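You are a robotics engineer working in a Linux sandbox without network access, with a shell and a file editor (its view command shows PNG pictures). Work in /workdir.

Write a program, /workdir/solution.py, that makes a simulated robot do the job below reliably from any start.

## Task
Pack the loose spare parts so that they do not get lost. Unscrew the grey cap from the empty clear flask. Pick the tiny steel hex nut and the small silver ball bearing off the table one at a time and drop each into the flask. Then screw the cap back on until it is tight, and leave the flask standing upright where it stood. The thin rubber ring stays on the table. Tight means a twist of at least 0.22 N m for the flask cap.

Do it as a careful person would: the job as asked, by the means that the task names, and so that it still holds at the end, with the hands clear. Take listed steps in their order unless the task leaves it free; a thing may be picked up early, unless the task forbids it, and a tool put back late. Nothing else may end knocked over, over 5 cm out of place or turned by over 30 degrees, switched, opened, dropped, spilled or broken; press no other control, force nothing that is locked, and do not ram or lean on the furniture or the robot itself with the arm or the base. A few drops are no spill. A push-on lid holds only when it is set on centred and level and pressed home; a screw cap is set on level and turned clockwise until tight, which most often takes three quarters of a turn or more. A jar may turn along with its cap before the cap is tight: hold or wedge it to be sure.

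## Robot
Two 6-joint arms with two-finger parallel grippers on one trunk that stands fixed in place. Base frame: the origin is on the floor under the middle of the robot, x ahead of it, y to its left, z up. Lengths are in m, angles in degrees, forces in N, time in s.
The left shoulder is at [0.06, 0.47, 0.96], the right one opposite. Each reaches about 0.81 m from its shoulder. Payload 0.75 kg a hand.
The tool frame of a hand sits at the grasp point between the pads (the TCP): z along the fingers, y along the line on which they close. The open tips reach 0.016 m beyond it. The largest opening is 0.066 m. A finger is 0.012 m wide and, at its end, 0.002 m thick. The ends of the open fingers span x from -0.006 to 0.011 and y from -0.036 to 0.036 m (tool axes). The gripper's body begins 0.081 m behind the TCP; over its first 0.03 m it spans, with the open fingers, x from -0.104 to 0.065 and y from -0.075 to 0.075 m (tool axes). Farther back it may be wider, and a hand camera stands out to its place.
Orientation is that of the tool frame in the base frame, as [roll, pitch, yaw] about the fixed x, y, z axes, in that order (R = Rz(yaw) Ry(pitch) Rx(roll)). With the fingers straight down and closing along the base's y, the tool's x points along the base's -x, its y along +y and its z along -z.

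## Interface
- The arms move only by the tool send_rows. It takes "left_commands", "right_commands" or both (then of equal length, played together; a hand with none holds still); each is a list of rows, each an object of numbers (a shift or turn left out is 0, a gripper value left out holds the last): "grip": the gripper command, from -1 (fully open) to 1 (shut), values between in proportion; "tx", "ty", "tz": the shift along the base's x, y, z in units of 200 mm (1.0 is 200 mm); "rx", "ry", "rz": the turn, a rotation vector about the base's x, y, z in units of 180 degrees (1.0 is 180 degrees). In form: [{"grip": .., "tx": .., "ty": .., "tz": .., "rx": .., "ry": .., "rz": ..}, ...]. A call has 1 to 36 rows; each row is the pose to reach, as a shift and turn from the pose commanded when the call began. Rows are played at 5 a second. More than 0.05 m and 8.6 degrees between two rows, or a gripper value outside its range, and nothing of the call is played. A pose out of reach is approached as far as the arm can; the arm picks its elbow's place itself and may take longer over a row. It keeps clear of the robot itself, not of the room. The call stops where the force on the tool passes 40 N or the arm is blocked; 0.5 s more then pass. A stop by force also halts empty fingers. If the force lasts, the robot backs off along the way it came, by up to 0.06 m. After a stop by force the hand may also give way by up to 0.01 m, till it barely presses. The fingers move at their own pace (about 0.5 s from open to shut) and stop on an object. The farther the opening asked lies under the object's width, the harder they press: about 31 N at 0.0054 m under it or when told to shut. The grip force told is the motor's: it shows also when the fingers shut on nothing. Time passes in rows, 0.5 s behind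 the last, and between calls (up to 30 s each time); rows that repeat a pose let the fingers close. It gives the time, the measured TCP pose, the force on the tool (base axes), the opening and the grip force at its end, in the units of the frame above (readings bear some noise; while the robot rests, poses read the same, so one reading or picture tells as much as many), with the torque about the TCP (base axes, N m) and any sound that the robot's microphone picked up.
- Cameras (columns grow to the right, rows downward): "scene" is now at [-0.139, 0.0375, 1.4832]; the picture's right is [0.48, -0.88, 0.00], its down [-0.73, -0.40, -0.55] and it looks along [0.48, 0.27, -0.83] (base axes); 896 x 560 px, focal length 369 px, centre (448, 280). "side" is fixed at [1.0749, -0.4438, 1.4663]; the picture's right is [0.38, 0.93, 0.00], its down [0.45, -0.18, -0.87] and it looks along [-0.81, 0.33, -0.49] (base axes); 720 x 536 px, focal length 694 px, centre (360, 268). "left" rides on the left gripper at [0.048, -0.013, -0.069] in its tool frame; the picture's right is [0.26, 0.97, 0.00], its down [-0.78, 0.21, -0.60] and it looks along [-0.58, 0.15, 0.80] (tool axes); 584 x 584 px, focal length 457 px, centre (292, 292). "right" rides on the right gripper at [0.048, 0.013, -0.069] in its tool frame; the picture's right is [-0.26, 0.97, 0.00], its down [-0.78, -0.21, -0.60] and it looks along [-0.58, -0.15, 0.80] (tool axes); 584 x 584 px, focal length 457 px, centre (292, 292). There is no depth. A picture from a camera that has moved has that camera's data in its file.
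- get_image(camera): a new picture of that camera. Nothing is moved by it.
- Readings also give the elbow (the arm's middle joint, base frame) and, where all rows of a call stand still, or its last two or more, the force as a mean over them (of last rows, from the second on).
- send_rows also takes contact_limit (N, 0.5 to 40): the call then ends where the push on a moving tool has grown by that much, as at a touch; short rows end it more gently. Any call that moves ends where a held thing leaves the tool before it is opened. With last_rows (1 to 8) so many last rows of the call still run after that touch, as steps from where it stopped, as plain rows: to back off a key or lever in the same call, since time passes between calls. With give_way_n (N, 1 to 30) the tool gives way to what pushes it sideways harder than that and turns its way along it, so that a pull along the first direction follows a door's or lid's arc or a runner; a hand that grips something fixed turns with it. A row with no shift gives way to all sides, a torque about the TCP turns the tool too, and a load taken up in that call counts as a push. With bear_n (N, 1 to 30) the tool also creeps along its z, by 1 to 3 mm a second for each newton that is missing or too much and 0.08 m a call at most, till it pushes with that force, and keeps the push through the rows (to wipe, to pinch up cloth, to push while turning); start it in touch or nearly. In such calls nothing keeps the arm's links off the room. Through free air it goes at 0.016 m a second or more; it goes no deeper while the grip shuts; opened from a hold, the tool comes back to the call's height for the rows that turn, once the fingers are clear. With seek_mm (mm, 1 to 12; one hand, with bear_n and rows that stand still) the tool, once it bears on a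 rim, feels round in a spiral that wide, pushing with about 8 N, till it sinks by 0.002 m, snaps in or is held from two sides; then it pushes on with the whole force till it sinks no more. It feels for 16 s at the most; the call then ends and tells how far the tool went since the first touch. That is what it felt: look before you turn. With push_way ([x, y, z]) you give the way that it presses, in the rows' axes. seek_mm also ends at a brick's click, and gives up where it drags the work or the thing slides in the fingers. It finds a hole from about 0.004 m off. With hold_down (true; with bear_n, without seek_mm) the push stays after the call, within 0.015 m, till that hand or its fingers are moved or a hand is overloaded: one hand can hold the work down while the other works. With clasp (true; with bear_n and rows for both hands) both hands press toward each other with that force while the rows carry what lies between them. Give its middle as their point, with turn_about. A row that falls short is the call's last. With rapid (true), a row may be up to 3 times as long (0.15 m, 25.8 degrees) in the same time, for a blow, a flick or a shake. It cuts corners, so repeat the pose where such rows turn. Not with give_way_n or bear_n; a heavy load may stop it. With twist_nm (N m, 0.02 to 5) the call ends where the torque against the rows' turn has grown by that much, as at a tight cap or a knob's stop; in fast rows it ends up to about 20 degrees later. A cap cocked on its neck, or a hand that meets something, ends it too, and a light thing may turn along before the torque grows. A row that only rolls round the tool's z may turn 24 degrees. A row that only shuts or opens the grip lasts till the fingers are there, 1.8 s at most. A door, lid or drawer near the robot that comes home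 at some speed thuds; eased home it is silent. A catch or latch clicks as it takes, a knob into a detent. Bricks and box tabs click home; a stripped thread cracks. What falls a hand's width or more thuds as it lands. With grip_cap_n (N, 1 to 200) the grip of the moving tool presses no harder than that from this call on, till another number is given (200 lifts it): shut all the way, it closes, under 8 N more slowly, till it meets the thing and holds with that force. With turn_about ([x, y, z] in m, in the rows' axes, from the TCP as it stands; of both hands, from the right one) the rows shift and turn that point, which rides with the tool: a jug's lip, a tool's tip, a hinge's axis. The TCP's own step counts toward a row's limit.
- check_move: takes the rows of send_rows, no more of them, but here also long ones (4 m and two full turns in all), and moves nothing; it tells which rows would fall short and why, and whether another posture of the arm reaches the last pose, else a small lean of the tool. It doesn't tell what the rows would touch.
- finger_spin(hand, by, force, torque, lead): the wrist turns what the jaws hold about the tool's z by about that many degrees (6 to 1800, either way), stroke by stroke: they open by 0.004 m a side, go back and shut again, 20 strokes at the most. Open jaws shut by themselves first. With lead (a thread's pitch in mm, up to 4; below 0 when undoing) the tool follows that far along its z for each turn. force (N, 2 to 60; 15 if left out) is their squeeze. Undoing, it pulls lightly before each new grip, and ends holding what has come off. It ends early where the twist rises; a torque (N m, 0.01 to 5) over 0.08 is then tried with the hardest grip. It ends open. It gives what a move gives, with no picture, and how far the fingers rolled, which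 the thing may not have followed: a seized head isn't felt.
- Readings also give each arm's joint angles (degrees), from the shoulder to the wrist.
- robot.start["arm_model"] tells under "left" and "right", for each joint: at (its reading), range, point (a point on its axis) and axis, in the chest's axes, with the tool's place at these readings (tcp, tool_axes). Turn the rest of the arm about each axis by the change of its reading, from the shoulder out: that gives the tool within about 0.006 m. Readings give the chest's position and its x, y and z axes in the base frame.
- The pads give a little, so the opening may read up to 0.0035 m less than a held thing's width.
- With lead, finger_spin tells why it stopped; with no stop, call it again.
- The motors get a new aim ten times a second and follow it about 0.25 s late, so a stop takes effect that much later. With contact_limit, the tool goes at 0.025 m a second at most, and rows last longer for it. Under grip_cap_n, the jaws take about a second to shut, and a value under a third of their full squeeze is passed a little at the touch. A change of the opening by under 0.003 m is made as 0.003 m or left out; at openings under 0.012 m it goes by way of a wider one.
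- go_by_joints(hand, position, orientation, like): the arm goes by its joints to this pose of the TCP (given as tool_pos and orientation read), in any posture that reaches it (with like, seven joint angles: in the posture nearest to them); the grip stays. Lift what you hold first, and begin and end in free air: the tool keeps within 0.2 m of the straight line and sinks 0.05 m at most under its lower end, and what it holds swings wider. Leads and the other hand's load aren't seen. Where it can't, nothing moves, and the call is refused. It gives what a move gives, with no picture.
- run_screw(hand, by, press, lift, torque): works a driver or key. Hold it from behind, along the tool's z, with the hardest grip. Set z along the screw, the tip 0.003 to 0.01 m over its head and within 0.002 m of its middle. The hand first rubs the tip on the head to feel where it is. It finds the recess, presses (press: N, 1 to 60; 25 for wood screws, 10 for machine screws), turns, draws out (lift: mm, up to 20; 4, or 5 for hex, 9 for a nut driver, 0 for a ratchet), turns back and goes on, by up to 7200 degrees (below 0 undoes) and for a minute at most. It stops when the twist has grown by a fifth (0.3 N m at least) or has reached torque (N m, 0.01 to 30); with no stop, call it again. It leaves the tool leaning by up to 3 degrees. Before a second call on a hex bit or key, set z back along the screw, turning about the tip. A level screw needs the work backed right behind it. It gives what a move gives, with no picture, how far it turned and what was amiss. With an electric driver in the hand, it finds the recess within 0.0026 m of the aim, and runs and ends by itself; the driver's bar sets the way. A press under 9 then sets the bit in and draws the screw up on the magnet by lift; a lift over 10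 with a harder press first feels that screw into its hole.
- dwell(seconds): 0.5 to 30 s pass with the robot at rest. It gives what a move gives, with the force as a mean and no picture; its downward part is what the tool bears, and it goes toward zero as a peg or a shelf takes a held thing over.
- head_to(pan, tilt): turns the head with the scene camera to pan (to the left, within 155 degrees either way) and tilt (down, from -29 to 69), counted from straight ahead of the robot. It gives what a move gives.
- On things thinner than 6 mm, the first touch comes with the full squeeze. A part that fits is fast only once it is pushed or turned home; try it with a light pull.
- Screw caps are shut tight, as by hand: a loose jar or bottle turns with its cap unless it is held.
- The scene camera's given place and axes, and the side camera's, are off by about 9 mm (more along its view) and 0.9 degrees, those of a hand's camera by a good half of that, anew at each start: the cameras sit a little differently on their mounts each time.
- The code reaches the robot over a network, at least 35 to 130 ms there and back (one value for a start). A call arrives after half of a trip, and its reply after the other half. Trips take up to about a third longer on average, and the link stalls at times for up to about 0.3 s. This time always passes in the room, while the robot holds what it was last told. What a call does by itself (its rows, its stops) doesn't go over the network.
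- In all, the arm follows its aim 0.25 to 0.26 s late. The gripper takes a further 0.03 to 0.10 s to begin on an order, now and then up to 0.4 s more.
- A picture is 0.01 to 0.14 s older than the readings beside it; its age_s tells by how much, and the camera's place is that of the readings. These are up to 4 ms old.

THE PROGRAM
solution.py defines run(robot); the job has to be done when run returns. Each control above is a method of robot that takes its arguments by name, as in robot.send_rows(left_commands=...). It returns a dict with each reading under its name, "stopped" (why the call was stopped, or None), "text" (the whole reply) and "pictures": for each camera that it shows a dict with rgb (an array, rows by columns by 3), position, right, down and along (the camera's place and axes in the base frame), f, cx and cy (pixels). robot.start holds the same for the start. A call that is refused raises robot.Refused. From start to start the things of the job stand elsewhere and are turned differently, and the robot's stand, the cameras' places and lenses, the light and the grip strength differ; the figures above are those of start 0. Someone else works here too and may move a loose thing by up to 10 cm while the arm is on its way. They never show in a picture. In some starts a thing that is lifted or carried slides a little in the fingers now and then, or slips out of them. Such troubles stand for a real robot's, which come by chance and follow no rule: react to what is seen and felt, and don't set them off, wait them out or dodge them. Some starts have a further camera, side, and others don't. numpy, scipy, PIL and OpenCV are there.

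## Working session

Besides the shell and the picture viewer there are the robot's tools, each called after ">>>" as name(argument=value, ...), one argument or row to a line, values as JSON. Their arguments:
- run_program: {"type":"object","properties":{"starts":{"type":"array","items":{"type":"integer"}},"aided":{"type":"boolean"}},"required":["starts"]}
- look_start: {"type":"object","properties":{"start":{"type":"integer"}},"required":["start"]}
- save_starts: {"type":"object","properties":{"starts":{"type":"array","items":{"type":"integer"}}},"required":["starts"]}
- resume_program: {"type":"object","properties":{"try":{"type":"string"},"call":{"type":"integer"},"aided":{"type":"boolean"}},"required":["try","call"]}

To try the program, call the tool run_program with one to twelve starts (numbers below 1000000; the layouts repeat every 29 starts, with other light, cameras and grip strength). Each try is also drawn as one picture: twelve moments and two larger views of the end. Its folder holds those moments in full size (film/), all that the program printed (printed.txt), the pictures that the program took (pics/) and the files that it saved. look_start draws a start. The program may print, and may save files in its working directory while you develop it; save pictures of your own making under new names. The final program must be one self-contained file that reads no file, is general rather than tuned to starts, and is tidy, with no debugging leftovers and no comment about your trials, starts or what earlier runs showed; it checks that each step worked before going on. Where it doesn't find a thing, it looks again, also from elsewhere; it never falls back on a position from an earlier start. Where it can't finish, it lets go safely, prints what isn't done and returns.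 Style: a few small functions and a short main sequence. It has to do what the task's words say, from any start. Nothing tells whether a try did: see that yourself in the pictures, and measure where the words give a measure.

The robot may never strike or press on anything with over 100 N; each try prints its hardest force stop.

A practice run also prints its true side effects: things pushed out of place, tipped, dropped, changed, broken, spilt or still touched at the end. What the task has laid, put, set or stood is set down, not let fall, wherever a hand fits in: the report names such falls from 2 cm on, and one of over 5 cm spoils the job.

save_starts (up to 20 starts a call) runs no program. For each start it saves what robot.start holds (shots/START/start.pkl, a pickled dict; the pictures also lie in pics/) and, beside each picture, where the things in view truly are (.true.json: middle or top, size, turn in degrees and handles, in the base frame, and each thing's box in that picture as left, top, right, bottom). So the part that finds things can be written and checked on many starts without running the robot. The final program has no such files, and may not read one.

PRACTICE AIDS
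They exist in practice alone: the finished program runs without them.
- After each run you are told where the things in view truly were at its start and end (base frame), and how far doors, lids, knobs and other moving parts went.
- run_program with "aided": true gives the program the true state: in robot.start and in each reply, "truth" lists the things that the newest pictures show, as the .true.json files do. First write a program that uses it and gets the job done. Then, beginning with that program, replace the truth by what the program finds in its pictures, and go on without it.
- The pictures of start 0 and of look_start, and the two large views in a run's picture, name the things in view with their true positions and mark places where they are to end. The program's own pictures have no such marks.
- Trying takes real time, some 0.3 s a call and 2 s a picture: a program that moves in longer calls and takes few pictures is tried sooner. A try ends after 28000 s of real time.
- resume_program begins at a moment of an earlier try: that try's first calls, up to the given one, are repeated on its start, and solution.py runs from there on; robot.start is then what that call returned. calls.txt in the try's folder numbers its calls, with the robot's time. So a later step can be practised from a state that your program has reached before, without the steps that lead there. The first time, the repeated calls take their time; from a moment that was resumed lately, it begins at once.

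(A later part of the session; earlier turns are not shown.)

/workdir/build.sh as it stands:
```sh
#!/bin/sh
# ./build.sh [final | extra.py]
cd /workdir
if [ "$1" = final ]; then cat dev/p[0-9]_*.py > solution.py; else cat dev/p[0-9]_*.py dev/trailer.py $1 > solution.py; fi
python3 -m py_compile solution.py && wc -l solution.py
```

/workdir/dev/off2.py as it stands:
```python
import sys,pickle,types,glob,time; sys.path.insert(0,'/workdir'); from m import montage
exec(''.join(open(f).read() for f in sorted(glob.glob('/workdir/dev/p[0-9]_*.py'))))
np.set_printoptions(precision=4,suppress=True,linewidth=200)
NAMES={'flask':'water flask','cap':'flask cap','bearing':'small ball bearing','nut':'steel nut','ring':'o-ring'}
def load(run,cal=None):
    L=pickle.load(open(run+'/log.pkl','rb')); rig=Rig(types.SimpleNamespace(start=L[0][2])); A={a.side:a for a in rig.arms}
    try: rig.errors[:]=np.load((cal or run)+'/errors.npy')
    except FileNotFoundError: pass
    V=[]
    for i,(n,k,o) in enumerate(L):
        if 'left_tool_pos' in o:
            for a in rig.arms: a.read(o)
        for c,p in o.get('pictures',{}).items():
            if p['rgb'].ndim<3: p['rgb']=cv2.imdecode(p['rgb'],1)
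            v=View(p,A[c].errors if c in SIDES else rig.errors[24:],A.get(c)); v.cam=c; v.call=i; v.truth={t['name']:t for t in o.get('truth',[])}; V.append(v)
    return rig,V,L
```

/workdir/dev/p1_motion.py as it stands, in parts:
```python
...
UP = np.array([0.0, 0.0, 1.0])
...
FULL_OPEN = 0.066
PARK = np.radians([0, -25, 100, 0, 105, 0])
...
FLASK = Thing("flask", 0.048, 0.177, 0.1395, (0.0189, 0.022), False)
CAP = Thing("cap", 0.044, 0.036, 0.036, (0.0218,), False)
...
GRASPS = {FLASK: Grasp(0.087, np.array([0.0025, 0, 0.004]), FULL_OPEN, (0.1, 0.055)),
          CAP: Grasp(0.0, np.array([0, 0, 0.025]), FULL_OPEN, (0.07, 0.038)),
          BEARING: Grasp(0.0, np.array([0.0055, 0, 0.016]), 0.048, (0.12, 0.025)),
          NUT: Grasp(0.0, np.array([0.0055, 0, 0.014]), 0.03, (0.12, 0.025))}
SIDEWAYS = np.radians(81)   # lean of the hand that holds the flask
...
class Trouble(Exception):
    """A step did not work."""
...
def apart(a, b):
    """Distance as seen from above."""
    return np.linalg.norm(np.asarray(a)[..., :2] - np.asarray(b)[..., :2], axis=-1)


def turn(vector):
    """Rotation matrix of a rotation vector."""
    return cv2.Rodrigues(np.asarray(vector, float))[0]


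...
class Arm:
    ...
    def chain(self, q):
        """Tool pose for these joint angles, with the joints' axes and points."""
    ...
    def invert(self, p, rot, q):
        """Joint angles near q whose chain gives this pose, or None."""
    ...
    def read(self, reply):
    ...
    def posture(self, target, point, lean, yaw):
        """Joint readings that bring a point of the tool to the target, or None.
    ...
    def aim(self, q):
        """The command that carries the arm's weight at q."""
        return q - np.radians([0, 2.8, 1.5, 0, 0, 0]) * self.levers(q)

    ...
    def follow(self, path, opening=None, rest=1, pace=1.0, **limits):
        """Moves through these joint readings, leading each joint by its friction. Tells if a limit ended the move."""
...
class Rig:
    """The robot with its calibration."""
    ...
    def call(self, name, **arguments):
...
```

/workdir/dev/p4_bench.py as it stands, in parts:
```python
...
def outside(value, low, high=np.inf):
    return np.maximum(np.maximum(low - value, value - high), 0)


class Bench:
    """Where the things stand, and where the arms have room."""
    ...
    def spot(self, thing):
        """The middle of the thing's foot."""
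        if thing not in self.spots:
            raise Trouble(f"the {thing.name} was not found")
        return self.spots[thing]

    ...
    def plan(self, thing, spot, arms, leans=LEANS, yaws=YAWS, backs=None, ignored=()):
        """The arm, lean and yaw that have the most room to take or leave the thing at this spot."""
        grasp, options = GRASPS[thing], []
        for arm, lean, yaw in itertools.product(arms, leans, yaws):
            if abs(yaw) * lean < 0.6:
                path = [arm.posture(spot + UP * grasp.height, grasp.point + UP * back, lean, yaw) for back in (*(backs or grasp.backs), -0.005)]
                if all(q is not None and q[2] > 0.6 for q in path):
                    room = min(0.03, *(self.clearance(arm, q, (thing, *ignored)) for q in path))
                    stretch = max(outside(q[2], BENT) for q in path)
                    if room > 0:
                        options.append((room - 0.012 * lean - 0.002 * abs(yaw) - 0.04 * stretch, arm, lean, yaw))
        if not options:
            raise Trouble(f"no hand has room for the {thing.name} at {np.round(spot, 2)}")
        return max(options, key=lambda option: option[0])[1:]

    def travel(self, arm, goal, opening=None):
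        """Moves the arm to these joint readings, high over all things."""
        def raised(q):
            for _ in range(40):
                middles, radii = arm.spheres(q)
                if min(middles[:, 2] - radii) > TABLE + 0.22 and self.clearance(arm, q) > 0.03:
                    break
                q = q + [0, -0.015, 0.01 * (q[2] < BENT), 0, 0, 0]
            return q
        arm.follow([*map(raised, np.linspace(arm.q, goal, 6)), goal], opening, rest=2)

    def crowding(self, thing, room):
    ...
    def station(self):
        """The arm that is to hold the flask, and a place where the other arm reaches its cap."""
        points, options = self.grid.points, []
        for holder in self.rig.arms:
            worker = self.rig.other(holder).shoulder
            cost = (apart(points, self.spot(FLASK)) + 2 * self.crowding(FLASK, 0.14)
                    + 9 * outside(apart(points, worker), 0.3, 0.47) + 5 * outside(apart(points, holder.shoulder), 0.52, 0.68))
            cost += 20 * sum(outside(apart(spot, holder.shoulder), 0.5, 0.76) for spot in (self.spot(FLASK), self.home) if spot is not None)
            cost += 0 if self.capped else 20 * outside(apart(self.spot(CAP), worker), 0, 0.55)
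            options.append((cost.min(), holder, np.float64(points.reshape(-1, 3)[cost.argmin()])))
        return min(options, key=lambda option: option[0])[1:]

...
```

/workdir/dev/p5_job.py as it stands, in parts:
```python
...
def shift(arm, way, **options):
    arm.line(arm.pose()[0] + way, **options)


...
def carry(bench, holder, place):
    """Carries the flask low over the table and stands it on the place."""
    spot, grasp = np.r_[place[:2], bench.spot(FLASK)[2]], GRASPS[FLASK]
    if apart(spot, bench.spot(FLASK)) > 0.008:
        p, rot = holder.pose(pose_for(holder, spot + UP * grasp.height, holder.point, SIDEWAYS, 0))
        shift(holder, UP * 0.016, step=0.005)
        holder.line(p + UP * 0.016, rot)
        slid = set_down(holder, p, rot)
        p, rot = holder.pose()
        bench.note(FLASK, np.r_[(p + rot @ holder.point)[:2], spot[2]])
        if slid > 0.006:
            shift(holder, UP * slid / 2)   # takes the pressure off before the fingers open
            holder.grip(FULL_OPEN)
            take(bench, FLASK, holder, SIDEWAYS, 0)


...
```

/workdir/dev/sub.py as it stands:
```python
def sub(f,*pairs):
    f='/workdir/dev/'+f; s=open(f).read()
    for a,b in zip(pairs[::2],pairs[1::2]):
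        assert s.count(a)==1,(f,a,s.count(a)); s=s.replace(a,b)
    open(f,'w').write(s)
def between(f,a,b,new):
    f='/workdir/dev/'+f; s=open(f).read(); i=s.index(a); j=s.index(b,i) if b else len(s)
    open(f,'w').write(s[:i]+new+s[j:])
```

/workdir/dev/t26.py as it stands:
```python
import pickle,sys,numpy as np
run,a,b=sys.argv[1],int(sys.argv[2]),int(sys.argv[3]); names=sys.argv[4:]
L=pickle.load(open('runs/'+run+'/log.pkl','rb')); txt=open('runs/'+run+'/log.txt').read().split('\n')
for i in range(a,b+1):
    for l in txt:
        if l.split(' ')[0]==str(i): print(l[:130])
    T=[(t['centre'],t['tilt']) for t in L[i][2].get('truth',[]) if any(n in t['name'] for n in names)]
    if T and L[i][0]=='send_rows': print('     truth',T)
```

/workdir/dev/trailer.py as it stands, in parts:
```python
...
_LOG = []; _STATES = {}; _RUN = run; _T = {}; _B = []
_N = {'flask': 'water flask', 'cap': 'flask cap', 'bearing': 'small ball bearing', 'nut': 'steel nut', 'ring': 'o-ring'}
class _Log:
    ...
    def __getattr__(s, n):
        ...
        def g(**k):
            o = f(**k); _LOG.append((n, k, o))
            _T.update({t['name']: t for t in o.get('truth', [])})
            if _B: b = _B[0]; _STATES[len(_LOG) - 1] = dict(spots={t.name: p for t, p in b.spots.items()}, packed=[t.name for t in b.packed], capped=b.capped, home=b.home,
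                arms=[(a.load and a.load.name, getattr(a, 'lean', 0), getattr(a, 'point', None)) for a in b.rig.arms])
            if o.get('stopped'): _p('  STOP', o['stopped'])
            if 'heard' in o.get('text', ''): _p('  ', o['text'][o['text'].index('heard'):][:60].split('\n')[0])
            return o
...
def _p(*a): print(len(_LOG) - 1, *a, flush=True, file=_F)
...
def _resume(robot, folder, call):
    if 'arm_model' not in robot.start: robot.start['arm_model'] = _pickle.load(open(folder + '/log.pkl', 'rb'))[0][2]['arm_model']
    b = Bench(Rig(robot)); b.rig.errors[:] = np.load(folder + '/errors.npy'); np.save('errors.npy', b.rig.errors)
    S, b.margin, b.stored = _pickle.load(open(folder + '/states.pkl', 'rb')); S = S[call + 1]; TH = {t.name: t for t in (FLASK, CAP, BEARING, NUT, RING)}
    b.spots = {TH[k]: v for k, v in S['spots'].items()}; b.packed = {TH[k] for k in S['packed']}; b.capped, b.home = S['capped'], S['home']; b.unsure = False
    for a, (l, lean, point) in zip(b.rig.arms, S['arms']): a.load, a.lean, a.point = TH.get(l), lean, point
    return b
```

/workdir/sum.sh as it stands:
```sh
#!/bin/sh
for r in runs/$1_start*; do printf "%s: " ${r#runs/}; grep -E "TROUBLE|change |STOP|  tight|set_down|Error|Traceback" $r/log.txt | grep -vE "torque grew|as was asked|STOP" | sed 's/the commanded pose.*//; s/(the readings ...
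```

View /workdir/v/a.png

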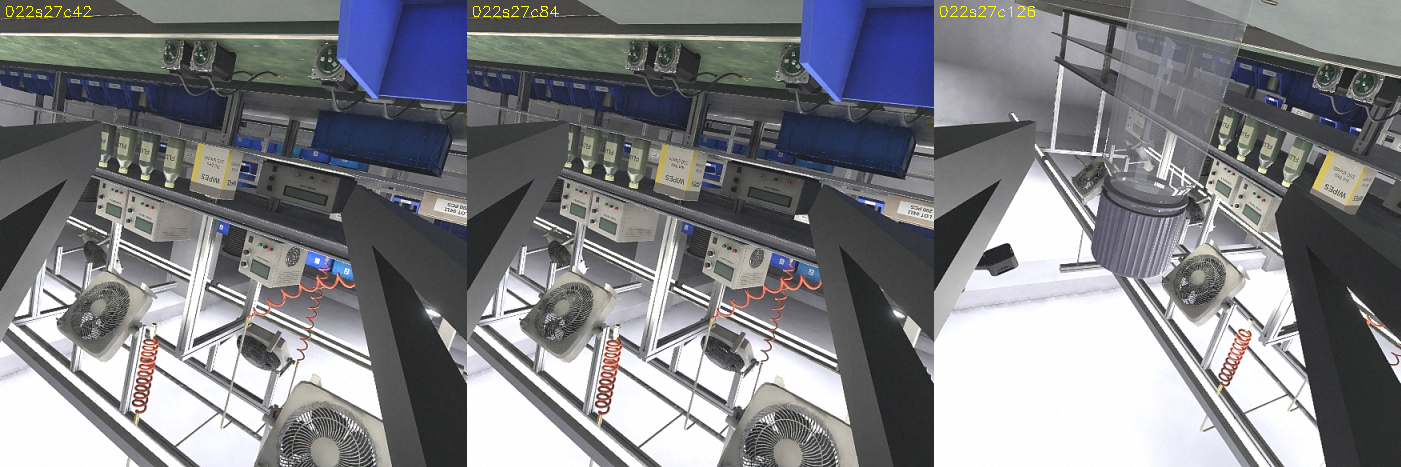

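```bash
cd /workdir; python3 - <<'E'
exec(open('dev/off2.py').read())
L=pickle.load(open('/workdir/runs/022_start27/log.pkl','rb'))
for i in (41,83,125): print(i,len(L[i][1]['left_commands']),[l for l in L[i][2]['text'].split('\n') if not l.startswith(('right','chest','head','left_w','left_gr'))],'\n')
rig,V,L=load('runs/022_start27'); a=rig.arms[0]
q=a.posture(np.array([0.3496,-0.0564,.887]),GRASPS[FLASK].point+UP*.1,SIDEWAYS,0); print(np.degrees(q),np.degrees(a.errors[:6]))
a.read(L[39][2] if 'left_tool_pos' in L[39][2] else L[40][2]); a.read(L[40][2])
rows=L[41][1]['left_commands']; p0,R0=a.chain(a.aim(a.q))[:2]; q=a.q
for r in rows:
    q=a.invert(p0+.2*np.array([r['tx'],r['ty'],r['tz']]),turn(np.pi*np.array([r['rx'],r['ry'],r['rz']]))@R0,q); print(np.degrees(q).round(1))
E
```

```text
41 29 ['time: 73.1', 'left_tool_pos: [0.4312, 0.1615, 1.0612]', 'left_orientation: [-174.2, 64.9, 146.9]', 'left_joint angles: [39.9, -6.3, 0.0, 119.7, -10.9, 1.6, 13.7]', 'left_elbow: [0.0798, 0.4529, 1.2648]', "left hand out of reach, approached as far as the arm can: row 15 (row 15: the arm can't take that pose from this posture; short by 0.025 m and 6.0 degrees)", "left joints allow a turn about the tool's z of: [290.0, -220.0]"] 

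83 29 ['time: 144.0', 'left_tool_pos: [0.4341, 0.1625, 1.0585]', 'left_orientation: [-173.5, 64.9, 147.6]', 'left_joint angles: [39.3, -5.8, 0.0, 119.7, 11.4, 1.2, -8.5]', 'left_elbow: [0.082, 0.4521, 1.2641]', "left hand out of reach, approached as far as the arm can: row 15 (row 15: the arm can't take that pose from this posture; short by 0.027 m and 6.0 degrees)", "left joints allow a turn about the tool's z of: [220.0, -300.0]"] 

125 29 ['time: 216.5', 'left_tool_pos: [0.3088, 0.0365, 0.9065]', 'left_orientation: [-167.1, 79.9, 133.9]', 'left_mean force: [-0.76, -0.95, 6.24]', 'left_joint angles: [60.7, 23.4, 0.0, 131.1, 1.8, -54.6, 1.5]', 'left_elbow: [0.1451, 0.318, 1.212]', "left joints allow a turn about the tool's z of: [170.0, -170.0]"] 

[ 60.8126  23.5615 131.6397   2.3508 -55.8876   1.2722] [ 0.3806  0.4726 -0.2395 -2.3631 -0.5009 -1.3074]
[ -0.8 -27.1 100.6  -0.3 105.   -0.3]
[  2.3 -24.5 102.2  -0.1  97.   -0.2]
[  5.4 -21.8 103.8   0.   89.    0. ]
[  8.5 -19.2 105.3   0.2  81.    0.2]
[ 11.7 -16.6 106.9   0.3  73.    0.4]
[ 14.8 -15.2 108.4   0.5  65.    0.5]
[ 17.9 -13.7 109.9   0.6  57.    0.6]
[ 21.  -12.3 111.3   0.7  49.    0.7]
[ 24.1 -10.9 112.8   0.8  41.    0.8]
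[ 27.2 -10.  114.3   0.9  33.    0.9]
[ 30.3  -9.  115.8   1.   25.    1.1]
[ 33.4  -8.  117.3   1.   17.    1.3]
[ 36.5  -7.  118.8   0.9   9.    1.7]
[ 39.6  -6.5 120.3  -4.6   1.    7.3]
[ 42.7  -5.9 121.9   2.7  -7.    0.3]
[ 45.8  -5.4 123.4   2.4 -15.    0.8]
[ 48.9  -4.8 124.9   2.4 -23.1   1.1]
[ 52.   -4.1 126.4   2.5 -31.1   1.2]
[ 55.1  -3.3 128.    2.6 -39.1   1.3]
[ 58.2  -2.5 129.5   2.7 -47.2   1.4]
[ 61.3  -1.7 131.    2.8 -55.2   1.5]
[ 61.3   2.5 131.    2.8 -55.2   1.6]
[ 61.3   6.7 131.1   2.8 -55.2   1.6]
[ 61.3  10.8 131.1   2.8 -55.3   1.6]
[ 61.3  15.  131.1   2.8 -55.3   1.6]
[ 61.3  19.2 131.1   2.8 -55.3   1.6]
[ 61.3  23.4 131.2   2.8 -55.3   1.6]
[ 61.3  23.4 131.2   2.8 -55.3   1.6]
[ 61.3  23.4 131.2   2.8 -55.3   1.6]
```

```bash
cd /workdir; cat > dev/x1.py <<'E'
_KEEP=0
def _MAIN(robot):
    b=_resume(robot,'/workdir/runs/022_start27',41); arm=b.rig.arms[0]
    d=lambda q:np.degrees(q).round(1)
    def last(): return [l[:150] for l in _LOG[-1][2]['text'].split('\n') if 'reach' in l or 'time' in l]
    goal=np.radians([60.8,23.5,131.6,2.3,-55.9,1.3])
    b.travel(arm,goal); print('retry',d(arm.q),last())
    b.travel(arm,PARK); print('park',d(arm.q),last())
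    A=np.radians([35,-12,115,0,20,0]); 
    arm.follow([A],rest=2)
    bad=0
    for k in range(14):
        e=np.radians([35+(k%2==0)*12,-12,115,(k*7)%5-2,(-20-k*.6) if k%2==0 else 20+k*.6,0])
        arm.follow([e],rest=1); print(k,d(arm.q-e),last()[1:])
    for k in range(4):
        e=np.radians([35+(k%2==0)*12,-12,115,1,(-20) if k%2==0 else 20,0]); p,rot=arm.chain(arm.aim(e))[:2]
        b.rig.call('go_by_joints',hand='left',position=p.tolist(),orientation=Rotation.from_matrix(rot).as_euler('xyz',degrees=True).tolist(),like=np.insert(np.degrees(e),2,0).tolist())
        print('gbj',d(arm.q-e),last())
E
./build.sh dev/x1.py
```

```text
1052 solution.py
```

>>> resume_program(
  try="022_start27",
  call=41,
  aided=true,
)

```text
start 27: the program ran to its end; ended at 121 s after 21 calls; force stops 0; side effects: none; picture: runs/023_start27/film.png
truly, at the start (base frame, m): water flask middle [0.345, -0.059, 0.887], turned -75.0 degrees; small ball bearing middle [0.298, 0.024, 0.804], turned 138.0 degrees; steel nut middle [0.455, -0.206, 0.802], turned -42.0 degrees; flask cap middle [0.345, -0.059, 0.959], turned -75.0 degrees
truly, at the end (base frame, m): water flask middle [0.345, -0.059, 0.887], turned -75.0 degrees; small ball bearing middle [0.298, 0.024, 0.804], turned 138.0 degrees; flask cap middle [0.345, -0.059, 0.959], turned -75.0 degrees
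retry [ 61.   25.6 131.8   2.4 -56.7   0.9] ['time: 77.5']
park [  0.1 -25.8 103.    0.  103.5   0.1] ['time: 84.1']
0 [ 0.1 -0.  -0.  -0.5  0.4  0.2] []
1 [ 0.4  0.   0.1 -0.3  0.2  0.5] []
2 [-0.2 -0.2  0.1 -0.6  0.2  0.8] []
3 [-0.1  0.  -0.1 -0.2 -0.4 -0.5] []
4 [-0.4 -0.1  0.1 -1.4  0.1  1.8] []
5 [  6.2  -0.1   0.1  12.3 -23.9 -10.9] ["left hand out of reach, approached as far as the arm can: row 4 (row 4: the arm can't take that pose from this posture; short by 0.016 m and 4.0 degre"]
6 [ 0.4 -0.1  0.2  1.1  0.6 -1.2] []
7 [ 0.2  0.1  0.1  1.  -0.8 -0.4] []
8 [ 0.4 -0.6  0.2 -0.   0.3  0. ] []
9 [-0.2 -0.5  0.1  1.6 -0.6 -1.7] []
10 [-6.5 -0.6  0.2 -6.8 27.3  8.6] ["left hand out of reach, approached as far as the arm can: row 4 (row 4: the arm can't take that pose from this posture; short by 0.018 m and 5.0 degre"]
11 [-0.3 -0.3  0.1  0.2 -0.1 -0.4] []
12 [-0.2 -0.1  0.2 -0.7  0.6  1. ] []
13 [-0.2  0.2  0.   0.1 -0.2 -0.7] []
gbj [-0.2  0.   0.1 -0.7  0.7  0.7] ['time: 116.0']
gbj [ 0.2  0.2 -0.1  0.4 -0.3 -0.1] ['time: 117.5']
gbj [-0.3  0.   0.  -1.2  0.7  1.2] ['time: 119.1']
gbj [ 0.2  0.2 -0.2  0.7  0.  -0.6] ['time: 120.6']
```

```bash
cd /workdir; python3 - <<'E'
exec(open('dev/sub.py').read())
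sub('p4_bench.py','''        arm.follow([*map(raised, np.linspace(arm.q, goal, 6)), goal], opening, rest=2)
''','''        for pace in 1, 0.8, 0.6:   # rows can stall where the wrist passes through straight
            arm.follow([*map(raised, np.linspace(arm.q, goal, 6)), goal], opening, rest=2, pace=pace)
            if np.abs(arm.q - goal).max() < 0.12:
                return
        raise Trouble(f"the {arm.side} arm does not get where it is sent")
''','if all(q is not None and q[2] > 0.6 for q in path):','if all(q is not None and q[2] > 0.6 and q[4] > 0.15 for q in path):')
sub('trailer.py',"            if 'heard' in","            if 'out of reach' in o.get('text', ''): _p('  SHORT', o['text'][o['text'].index('out of reach'):][:160].split('\\n')[0])\n            if 'heard' in")
import pickle,glob
for r in sorted(glob.glob('runs/02[12]*')):
    L=pickle.load(open(r+'/log.pkl','rb'))
    s=[(i,o['text'][o['text'].index('out of reach')-11:][:12],len(k.get('left_commands',k.get('right_commands',[])))) for i,(n,k,o) in enumerate(L) if 'out of reach' in o.get('text','')]
    if s: print(r,s)
E
sed -i 's/TROUBLE|change /TROUBLE|SHORT|change /' sum.sh; ./build.sh;  python3 -c "import sys; sys.path.insert(0,'dev'); exec(open('dev/t17.py').read())" | sed 's/  */ /g; s/.*cap \[[^]]*\]//' | cut -c1-170 | paste - - 
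```

```text
runs/021_start25 [(55, '\nleft hand o', 5)]
runs/022_start27 [(41, '\nleft hand o', 29), (83, '\nleft hand o', 29)]
runs/022_start29 [(229, 'right hand o', 29)]
1039 solution.py
 0.0 n l [30. 0. 0. 0.] [51, 67, 54] 0.046 b l [0. 0. 0. 0.] [104, 67, 54] 0.032	 0.0 n r [0. 0. 0. 0.] [76, 67, 53] 0.047 b l [ 0. 0. 40. 0.] [67, 63, 82] 0.076
 0.0 n r [30. 0. 30. 0.] [57, 60, 72] 0.050 b l [0. 0. 0. 0.] [88, 67, 53] 0.033	 0.0 n r [ 0. -30. 0. 0.] [95, 67, 54] 0.043 b l [ 0. 0. 30. 0.] [94, 60, 72] 0.061
 0.0 n r [ 0. 0. 30. 0.] [98, 60, 72] 0.074 b l [ 0. 30. 0. 0.] [125, 67, 53] 0.057	 0.0 n r [30. 0. 40. 0.] [58, 51, 73] 0.050 b l [10. 0. 0. 0.] [62, 67, 54] 0.040
 0.0 n r [20. 0. 40. 0.] [65, 60, 80] 0.064 b l [0. 0. 0. 0.] [85, 67, 53] 0.035	 0.0 n r [10. 0. 0. 0.] [70, 68, 55] 0.071 b r [10. 0. 0. 0.] [70, 68, 54] 0.042
 0.0 n r [20. 0. 50. 0.] [64, 61, 87] 0.064 b l [0. 0. 0. 0.] [79, 81, 69] 0.050	 0.0 n r [10. 0. 50. 0.] [58, 63, 88] 0.073 b l [0. 0. 0. 0.] [117, 86, 74] 0.040
 0.0 n r [ 0. 30. 0. 0.] [72, 86, 75] 0.025 b l [10. 0. 50. 0.] [72, 63, 88] 0.052	 0.0 n r [10. 0. 0. 0.] [53, 68, 55] 0.073 b l [20. 0. 50. 0.] [55, 62, 87] 0.066
 0.0 n r [20. 0. 0. 0.] [58, 67, 54] 0.036 b l [ 0. 0. 30. 0.] [87, 60, 72] 0.076	 0.0 n r [ 10. -30. 0. 0.] [125, 67, 54] 0.033 b r [0. 0. 0. 0.] [69, 67, 53] 0.043
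 0.0 n r [20. 0. 50. 0.] [62, 62, 88] 0.064 b l [0. 0. 0. 0.] [88, 69, 56] 0.031	 0.0 n r [10. 0. 30. 0.] [66, 60, 72] 0.073 b l [0. 0. 0. 0.] [76, 67, 53] 0.073
 0.0 n r [ 0. -30. 0. 0.] [72, 67, 54] 0.032 b l [ 0. 30. 30. 0.] [89, 60, 72] 0.056	 0.0 n r [0. 0. 0. 0.] [72, 67, 54] 0.046 b l [ 0. 0. 30. 0.] [111, 53, 66] 0.076
 0.0 n r [20. 0. 30. 0.] [48, 54, 67] 0.064 b l [0. 0. 0. 0.] [111, 71, 59] 0.054	 0.0 n r [40. 0. 30. 0.] [62, 60, 72] 0.034 b l [ 0. 60. 0. 0.] [102, 67, 53] 0.028
 0.0 n r [30. 0. 0. 0.] [57, 68, 55] 0.050 b l [10. 0. 50. 0.] [69, 62, 87] 0.075	 0.0 n r [30. 0. 0. 0.] [60, 67, 54] 0.050 b l [ 0. 0. 30. 0.] [106, 60, 72] 0.076
 0.0 n r [ 0. 0. 50. 0.] [67, 61, 87] 0.037 b l [10. 0. 0. 0.] [58, 68, 54] 0.037	 0.0 n r [30. 0. 30. 0.] [54, 49, 64] 0.050 b l [0. 0. 0. 0.] [62, 67, 54] 0.051
 0.0 n r [10. 0. 0. 0.] [64, 67, 54] 0.073 b l [ 0. 0. 30. 0.] [83, 60, 72] 0.076	 0.0 n r [30. 0. 0. 0.] [55, 67, 54] 0.050 b l [ 0. 0. 30. 0.] [109, 53, 66] 0.076
 0.0 n r [10. 0. 0. 0.] [56, 68, 55] 0.073 b l [ 0. 0. 50. 0.] [81, 62, 87] 0.076	 0.0 n r [0. 0. 0. 0.] [85, 67, 54] 0.034 b l [ 0. 60. 40. 0.] [76, 61, 80] 0.034
 0.0 n r [10. 0. 0. 0.] [53, 67, 54] 0.052 b l [ 0. 0. 40. 0.] [62, 61, 80] 0.076	
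```

```bash
cd /workdir; python3 - <<'E'
import pickle
L=pickle.load(open('/workdir/runs/021_start25/log.pkl','rb'))
for i in (54,55): print(i,[l for l in L[i][2]['text'].split('\n') if not l.startswith(('right','chest','head','left_w'))],'\n')
E
python3 dev/t26.py 022_start38 218 239 'water flask' | cut -c1-120;  python3 dev/t26.py 022_start35 66 75 'cap' | cut -c1-120
```

```text
54 ['time: 105.8', 'left_tool_pos: [0.3258, -0.1061, 0.9111]', 'left_orientation: [-178.8, 85.3, 114.8]', 'left_grip_width: 0.045', 'left_grasp_force: 23.1', 'left_joint angles: [64.7, 39.7, 0.0, 99.0, -2.4, -43.9, 1.7]', 'left_elbow: [0.161, 0.255, 1.1529]', "left joints allow a turn about the tool's z of: [170.0, -170.0]"] 

55 ['time: 107.2', 'left_tool_pos: [0.3258, -0.1061, 0.9113]', 'left_orientation: [-178.8, 85.3, 114.8]', 'left_mean force: [-0.93, 1.55, -0.26]', 'left_grip_width: 0.0659', 'left_grasp_force: 0.1', 'left_joint angles: [64.7, 39.7, 0.0, 98.9, -2.5, -43.9, 1.7]', 'left_elbow: [0.161, 0.255, 1.1529]', "left hand out of reach, approached as far as the arm can: row 1 (row 1: the arm can't take that pose from this posture; short by 0.0 m and 4.0 degrees)", "left joints allow a turn about the tool's z of: [170.0, -170.0]"] 

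218 ==bring_home
218 ==carry right 
     truth [([0.291, 0.168, 0.887], 0)]
219   line [0.3 1.5 6.9] r [0.2893 0.1742 0.913 ] w 0.0442 F [  5.7  17.1 -11.1] tw -0.01 q7 -2
     truth [([0.292, 0.17, 0.887], 0)]
220   line [-0.1 -0.2  3.9] r [0.2842 0.2126 0.9131] w 0.0442 F [ -7.5 -23.    3.6] tw 0.04 q7 0
     truth [([0.287, 0.209, 0.887], 1)]
221   line [ 1.3  3.5 22.9] r [0.2855 0.2163 0.9132] w 0.0442 F [ -4.1 -17.7  11.3] tw -0.16 q7 -1
     truth [([0.288, 0.213, 0.887], 0)]
222   line [ 1.4  3.7 22.7] r [0.2856 0.2165 0.913 ] w 0.0442 F [-0.7 -8.9 14.8] tw -0.28 q7 -1
222   set_down 19.7
     truth [([0.288, 0.213, 0.887], 0)]
223   line [ -1.   -2.4 -10. ] r [0.2846 0.2141 0.9129] w 0.0439 F [ 7.9 20.3 -3.8] tw -0.17 q7 -1
     truth [([0.288, 0.21, 0.887], 0)]
224   grip 0.066 r [0.2844 0.214  0.9129] w 0.0660 F [1.8 3.  0.9] tw -0.08 q7 -1
     truth [([0.287, 0.211, 0.887], 0)]
     truth [([0.287, 0.211, 0.887], 0)]
226   pin r flask [0.2843 0.2129 0.8025] 0.54 off [-2.7  1.9  2.5] tilt 0
227   line [ -0.3  -3.1 -28.6] r [0.2672 0.1586 0.8726] w 0.0660 F [ -4.8 -14.5   6.5] tw -0.05 q7 -1
     truth [([0.287, 0.211, 0.887], 0)]
228   pin r flask [0.2832 0.212  0.8018] 0.54 off [-3.8  1.   1.8] tilt 0
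     truth [([0.287, 0.211, 0.887], 0)]
230   settle [-0.  -0.9 -0.2]
     truth [([0.287, 0.211, 0.887], 0)]
231   line [ 1.4 -2.3 -5.1] r [0.2847 0.2101 0.8868] w 0.0660 F [ -7.2 -21.3   5.1] tw -0.07 q7 -1
     truth [([0.287, 0.211, 0.887], 0)]
232   grip 0.051 r [0.2851 0.2104 0.8867] w 0.0512 F [ -5.4 -19.6   5.9] tw -0.02 q7 -1
     truth [([0.287, 0.211, 0.887], 0)]
233   STOP stopped in row 3 (right hand): the held thing left the tool; the commanded pose is now the measured one
233 !! TROUBLE the right arm was stopped in row 3 (right hand): the held thing left the tool; the commanded pose is now 
     truth [([0.288, 0.21, 0.887], 0)]
234   grip 0.045 r [0.2839 0.2111 0.8855] w 0.0449 F [-1.5 -0.7  1.4] tw 0.03 q7 -2
     truth [([0.288, 0.21, 0.887], 0)]
235   grip 0.000 r [0.284  0.2111 0.8855] w 0.0449 F [-0.2 -0.6  0.8] tw 0.06 q7 -2
     truth [([0.288, 0.21, 0.887], 0)]
236   grip 0.066 r [0.2841 0.2111 0.8856] w 0.0660 F [-0.2 -1.5  0.7] tw 0.06 q7 -2
     truth [([0.288, 0.211, 0.887], 0)]
237   line [-0.3 -0.6 -4.2] r [0.2652 0.1544 0.8913] w 0.0660 F [ 6.3 18.4 -9.5] tw 0.02 q7 -1
     truth [([0.288, 0.211, 0.887], 0)]
238   pin r flask [0.2842 0.2132 0.8025] 0.54 off [-3.8  2.2  2.5] tilt 0
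239 end; sim time 467.7 cpu 32
     truth [([0.288, 0.211, 0.887], 0)]
66   roll False l [0.3519 0.1031 0.9634] w 0.0420 F [-2.   1.8  2.8] tw 0.09 q7 -122
     truth [([0.352, 0.11, 0.96], 0)]
     truth [([0.354, 0.11, 0.962], 1)]
68   roll False l [0.3541 0.1035 0.966 ] w 0.0420 F [-11.5  14.2  -2.1] tw 0.02 q7 166
     truth [([0.354, 0.11, 0.963], 1)]
69   line [-0.5  0.3 -1.2] l [0.3536 0.1038 0.9828] w 0.0420 F [ 2.6 -3.1 -6.7] tw -0.02 q7 166
     truth [([0.353, 0.11, 0.98], 1)]
70   line [0.3 0.5 3. ] l [0.3537 0.1043 1.0208] w 0.0416 F [ 0.2  0.6 -9.1] tw 0.03 q7 166
70 ==put_down left
70 plan cap left [0. 0.]
     truth [([0.353, 0.112, 1.017], 1)]
     truth [([0.379, 0.343, 0.833], 8)]
72   STOP stopped in row 8 (left hand): the force on the tool changed by as much as was asked; the commanded pose now li
72   line [-1.5  1.5 17. ] l [0.3782 0.3367 0.8361] w 0.0416 F [-3.1  2.2 -4. ] tw -0.05 q7 -2
     truth [([0.377, 0.342, 0.818], 1)]
73   STOP stopped in row 4 (left hand): the force on the tool changed by as much as was asked; the commanded pose now li
73   line [-0.7  1.2 16.5] l [0.379  0.3363 0.8356] w 0.0416 F [ 2.7 -2.5  3.6] tw -0.05 q7 -2
73   set_down 13.5
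73 ==withdraw left
     truth [([0.377, 0.342, 0.818], 0)]
74   grip 0.066 l [0.3789 0.3362 0.8358] w 0.0656 F [-4.2  0.8 -1.1] tw 0.04 q7 -2
     truth [([0.377, 0.342, 0.818], 0)]
75   line [-1.6  0.6 -2.2] l [0.3774 0.3371 0.8735] w 0.0656 F [ 0.6 -0.6 -9.9] tw 0.03 q7 -2
     truth [([0.377, 0.342, 0.818], 0)]
```

```bash
cd /workdir; python3 - <<'E'
exec(open('dev/sub.py').read())
sub('p5_job.py','shift(holder, UP * slid / 2)   # takes','shift(holder, UP * 1.5 * slid)   # takes')
E
cat > dev/x2.py <<'E'
# rehearsal of a lost load: the fingers are opened in the middle of a travel
import zlib as _z
def _MAIN(robot):
    seed=_z.crc32(robot.start['pictures']['scene']['rgb'].tobytes()); rng=np.random.default_rng(seed)
    which=int(rng.integers(2)); part=rng.uniform(0,1); count=[0]; send=robot.r.send_rows; armed=[False]
    old=Bench.travel
    def travel(b,arm,*a,**k):
        if arm.load is _DROP:
            armed[0]=count[0]==which*(_DROP is CAP); count[0]+=1
        return old(b,arm,*a,**k)
    Bench.travel=travel
    oldcall=Rig.call
    def call(rig,name,**k):
        if armed[0] and name=='send_rows':
            armed[0]=False; key=next(x for x in k if x.endswith('commands')); rows=k[key]; n=int(part*len(rows)); rows[n]['grip']=1-2*(_DROP.width+.008)/FULL_OPEN
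            k[key]=rows[:n+3]; _p('!! TROUBLE injected',which,n,len(rows)); oldcall(rig,name,**k); oldcall(rig,'dwell',seconds=2); rig.robot.get_image(camera='scene')
            t=_T[_N[_DROP.name]]; _p('!! TROUBLE landed',t['centre'],t['tilt']); raise Trouble('injected')
        return oldcall(rig,name,**k)
    Rig.call=call
    _RUN(robot)
_DROP=CAP
E
./build.sh dev/x2.py
```

```text
1060 solution.py
```

>>> run_program(
  starts=[1,3,6,9,13,22,2,7],
  aided=true,
)

```text
start 1: the program ran to its end; ended at 934 s after 567 calls; force stops 0; side effects: water flask/cap on the floor; picture: runs/024_start1/film.png
truly, at the start (base frame, m): water flask middle [0.361, -0.082, 0.887], turned -31.0 degrees; small ball bearing middle [0.439, 0.104, 0.804], turned -131.0 degrees; steel nut middle [0.474, -0.184, 0.802], turned -97.0 degrees; flask cap middle [0.361, -0.082, 0.959], turned -31.0 degrees; o-ring middle [0.525, -0.3, 0.801], turned -90.0 degrees
truly, at the end (base frame, m): water flask middle [0.352, -0.107, 0.887], turned -32.0 degrees; small ball bearing middle [0.354, -0.108, 0.811], turned -152.0 degrees; steel nut middle [0.354, -0.122, 0.806], turned -48.0 degrees; o-ring middle [0.525, -0.3, 0.801], turned -90.0 degrees
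injected; looking again
the bearing is not where it was; looking again
the cap was not found; looking again
the cap was not found; looking again
the cap was not found; looking again
the cap was not found; looking again
the cap was not found; looking again
the cap was not found; looking again
the cap was not found; looking again
the cap was not found; looking again
the cap was not found; looking again
the cap was not found; looking again
Not done: screw the cap on tight, stand the flask at its place

start 3: the program ran to its end; ended at 831 s after 442 calls; force stops 0; side effects: none; picture: runs/024_start3/film.png
truly, at the start (base frame, m): water flask middle [0.305, 0.009, 0.887], turned 33.0 degrees; small ball bearing middle [0.321, 0.111, 0.804], turned -81.0 degrees; steel nut middle [0.419, -0.213, 0.802], turned 40.0 degrees; flask cap middle [0.305, 0.009, 0.959], turned 33.0 degrees; o-ring middle [0.486, -0.25, 0.801], turned -90.0 degrees
truly, at the end (base frame, m): water flask middle [0.305, 0.013, 0.887], turned 39.0 degrees; small ball bearing middle [0.304, 0.014, 0.808], turned -82.0 degrees; steel nut middle [0.321, 0.014, 0.809], turned -85.0 degrees
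the nut is not where it was; looking again
injected; looking again
no hand has room for the cap at [ 0.64 -0.24  0.8 ]; looking again
no hand has room for the cap at [ 0.64 -0.24  0.8 ]; looking again
no hand has room for the cap at [ 0.64 -0.24  0.8 ]; looking again
no hand has room for the cap at [ 0.64 -0.24  0.8 ]; looking again
Not done: screw the cap on tight

start 6: the program ran to its end; ended at 1243 s after 812 calls; force stops 0; side effects: none; picture: runs/024_start6/film.png
truly, at the start (base frame, m): water flask middle [0.421, 0.093, 0.887], turned 176.0 degrees; small ball bearing middle [0.456, 0.207, 0.804], turned 90.0 degrees; steel nut middle [0.511, -0.067, 0.802], turned -60.0 degrees; flask cap middle [0.421, 0.093, 0.959], turned 176.0 degrees
truly, at the end (base frame, m): water flask middle [0.421, 0.092, 0.887], turned 174.0 degrees; small ball bearing middle [0.417, 0.093, 0.811], turned 65.0 degrees; steel nut middle [0.427, 0.09, 0.806], turned -169.0 degrees
injected; looking again
the cap does not go on the neck; looking again
the cap does not go on the neck; looking again
the cap does not go on the neck; looking again
the cap does not go on the neck; looking again
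the cap does not go on the neck; looking again
Not done: screw the cap on tight

start 9: the program ran to its end; ended at 740 s after 395 calls; force stops 0; side effects: none; picture: runs/024_start9/film.png
truly, at the start (base frame, m): water flask middle [0.287, 0.209, 0.887], turned 4.0 degrees; small ball bearing middle [0.37, 0.299, 0.804], turned -10.0 degrees; steel nut middle [0.458, -0.042, 0.802], turned -35.0 degrees; flask cap middle [0.287, 0.209, 0.959], turned 4.0 degrees
truly, at the end (base frame, m): water flask middle [0.285, 0.212, 0.887], turned 2.0 degrees; small ball bearing middle [0.293, 0.207, 0.817], turned -123.0 degrees; steel nut middle [0.275, 0.22, 0.806], turned 69.0 degrees
truly, parts that move: second fan switch turns from -9 (shut) to 9 (open) degrees: -9 at the start, -9 to -9 on the way, -9 at the end; second belt advance button slides from 0 (shut) to 5 (open) mm: -0 at the start, -0 to -0 on the way, -0 at the end
injected; looking again
no hand has room for the cap at [0.6  0.12 0.8 ]; looking again
no hand has room for the cap at [0.6  0.12 0.8 ]; looking again
no hand has room for the cap at [0.6  0.12 0.8 ]; looking again
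no hand has room for the cap at [0.6  0.12 0.8 ]; looking again
Not done: screw the cap on tight

start 13: the program ran to its end; ended at 1242 s after 765 calls; force stops 0; side effects: none; picture: runs/024_start13/film.png
truly, at the start (base frame, m): water flask middle [0.265, -0.089, 0.887], turned -106.0 degrees; small ball bearing middle [0.245, 0.017, 0.804], turned -169.0 degrees; steel nut middle [0.294, -0.206, 0.802], turned -83.0 degrees; flask cap middle [0.265, -0.089, 0.959], turned -106.0 degrees; o-ring middle [0.466, -0.3, 0.801], turned -90.0 degrees
truly, at the end (base frame, m): water flask middle [0.263, -0.089, 0.887], turned -106.0 degrees; small ball bearing middle [0.263, -0.084, 0.811], turned -177.0 degrees; steel nut middle [0.274, -0.098, 0.806], turned 100.0 degrees; o-ring middle [0.466, -0.3, 0.801], turned -90.0 degrees; flask cap middle [0.536, -0.35, 0.818], turned 143.0 degrees
the nut is not where it was; looking again
injected; looking again
the cap does not go on the neck; looking again
the cap does not go on the neck; looking again
the cap does not go on the neck; looking again
the cap does not go on the neck; looking again
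Not done: screw the cap on tight

start 22: the program ran to its end; ended at 883 s after 510 calls; force stops 0; side effects: water flask/cap on the floor; water flask was pushed out of place; picture: runs/024_start22/film.png
truly, at the start (base frame, m): water flask middle [0.521, 0.021, 0.887], turned 97.0 degrees; small ball bearing middle [0.525, 0.117, 0.804], turned -31.0 degrees; steel nut middle [0.551, -0.283, 0.802], turned -94.0 degrees; flask cap middle [0.521, 0.021, 0.959], turned 97.0 degrees
truly, at the end (base frame, m): water flask middle [0.383, 0.126, 0.887], turned 112.0 degrees; small ball bearing middle [0.384, 0.128, 0.811], turned -29.0 degrees; steel nut middle [0.396, 0.119, 0.806], turned -14.0 degrees
injected; looking again
the cap was not found; looking again
the cap was not found; looking again
the cap was not found; looking again
the cap was not found; looking again
the cap was not found; looking again
the cap was not found; looking again
the cap was not found; looking again
the cap was not found; looking again
the cap was not found; looking again
Not done: screw the cap on tight, stand the flask at its place

start 2: the program ran to its end; ended at 908 s after 525 calls; force stops 0; side effects: water flask/cap on the floor; water flask was pushed out of place; picture: runs/024_start2/film.png
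truly, at the start (base frame, m): water flask middle [0.486, 0.02, 0.887], turned -140.0 degrees; small ball bearing middle [0.422, 0.181, 0.804], turned -90.0 degrees; steel nut middle [0.616, -0.118, 0.802], turned 68.0 degrees; flask cap middle [0.486, 0.02, 0.959], turned -140.0 degrees
truly, at the end (base frame, m): water flask middle [0.356, -0.115, 0.887], turned -156.0 degrees; small ball bearing middle [0.354, -0.114, 0.811], turned -33.0 degrees; steel nut middle [0.35, -0.102, 0.807], turned 162.0 degrees
injected; looking again
the cap was not found; looking again
the cap was not found; looking again
the cap was not found; looking again
the cap was not found; looking again
the cap was not found; looking again
the cap was not found; looking again
the cap was not found; looking again
the cap was not found; looking again
the cap was not found; looking again
the cap was not found; looking again
Not done: screw the cap on tight, stand the flask at its place

start 7: the program ran to its end; ended at 872 s after 519 calls; force stops 0; side effects: water flask/cap on the floor; picture: runs/024_start7/film.png
truly, at the start (base frame, m): water flask middle [0.488, -0.111, 0.887], turned -176.0 degrees; small ball bearing middle [0.343, 0.007, 0.804], turned 14.0 degrees; steel nut middle [0.55, -0.207, 0.802], turned -137.0 degrees; flask cap middle [0.488, -0.111, 0.959], turned -176.0 degrees
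truly, at the end (base frame, m): water flask middle [0.382, -0.13, 0.887], turned 175.0 degrees; small ball bearing middle [0.383, -0.136, 0.808], turned 22.0 degrees; steel nut middle [0.384, -0.136, 0.806], turned -137.0 degrees
injected; looking again
the cap was not found; looking again
the cap was not found; looking again
the cap was not found; looking again
the cap was not found; looking again
the cap was not found; looking again
the cap was not found; looking again
the cap was not found; looking again
the cap was not found; looking again
the cap was not found; looking again
the cap was not found; looking again
Not done: screw the cap on tight, stand the flask at its place
```

```bash
cd /workdir; for s in 1 3 6 9 13 22 2 7; do grep -hE "TROUBLE (inj.* [0-9]|landed)" runs/024_start$s/log.txt | tr '\n' ' '; echo; done; python3 - <<'E'
import pickle,glob,numpy as np
for r in sorted(glob.glob('runs/02[12]*')):
    t=open(r+'/log.txt').read().split('\n')
    print(r[5:], [l.split('set_down')[1].strip() for l in t if 'set_down' in l], end=' | ')
E
```

```text
69 !! TROUBLE injected 0 22 34 72 !! TROUBLE landed [0.644, -0.507, 0.744] 70 
183 !! TROUBLE injected 1 16 33 186 !! TROUBLE landed [0.642, -0.234, 0.818] 0 
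66 !! TROUBLE injected 0 19 28 69 !! TROUBLE landed [0.559, 0.228, 0.818] 180 
135 !! TROUBLE injected 1 19 29 138 !! TROUBLE landed [0.604, 0.122, 0.818] 180 
188 !! TROUBLE injected 1 31 33 191 !! TROUBLE landed [0.537, -0.366, 0.818] 180 
142 !! TROUBLE injected 1 13 28 145 !! TROUBLE landed [0.333, 0.23, 0.822] 90 
67 !! TROUBLE injected 0 17 33 70 !! TROUBLE landed [0.354, -0.116, 1.016] 1 
70 !! TROUBLE injected 0 6 35 73 !! TROUBLE landed [0.638, -0.458, 0.824] 150 
021_start11 ['-0.1', '-0.7', '-2.9'] | 021_start12 ['0.6', '-0.9', '-2.4'] | 021_start14 ['-0.4', '-1.0', '-2.7'] | 021_start15 ['-0.0', '-0.7', '-0.9'] | 021_start16 ['-0.1', '-0.7', '-2.5'] | 021_start17 ['15.9', '-1.1', '-3.6'] | 021_start18 ['0.1', '0.1', '-1.6'] | 021_start20 ['3.7', '-3.1', '-3.5'] | 021_start23 ['16.1', '2.4', '-0.6'] | 021_start24 ['0.2', '-0.3', '-1.7'] | 021_start25 ['9.4', '-0.8', '-3.5'] | 021_start8 ['-0.3', '-1.1', '-2.9'] | 022_start26 ['-1.0', '-0.6', '-0.1', '-0.5'] | 022_start27 ['15.8', '2.5', '-3.3'] | 022_start28 ['0.4', '1.7', '13.1'] | 022_start29 ['-0.1', '-1.9', '-5.1'] | 022_start30 ['0.2', '0.2', '-0.9'] | 022_start32 ['0.1', '1.7', '10.9'] | 022_start33 ['0.2', '-1.3', '-3.5'] | 022_start35 ['-0.1', '13.5', '-0.6'] | 022_start38 ['0.0', '8.8', '19.7'] | 022_start42 ['-0.3', '0.4', '-0.4'] | 022_start50 ['-0.8', '-1.2', '-3.3'] | 022_start51 ['-0.0', '-0.4', '10.6'] | 
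```

```bash
cd /workdir; python3 - <<'E'
exec(open('dev/sub.py').read())
sub('p4_bench.py','''            cost += 0 if self.capped else 20 * outside(apart(self.spot(CAP), worker), 0, 0.55)
''','''            if CAP in self.spots and not self.capped:
                cost += 20 * outside(apart(self.spot(CAP), worker), 0, 0.55)
''')
E
./build.sh; rm -rf runs/024*/pics runs/024*/log.pkl
```

```text
1040 solution.py
```

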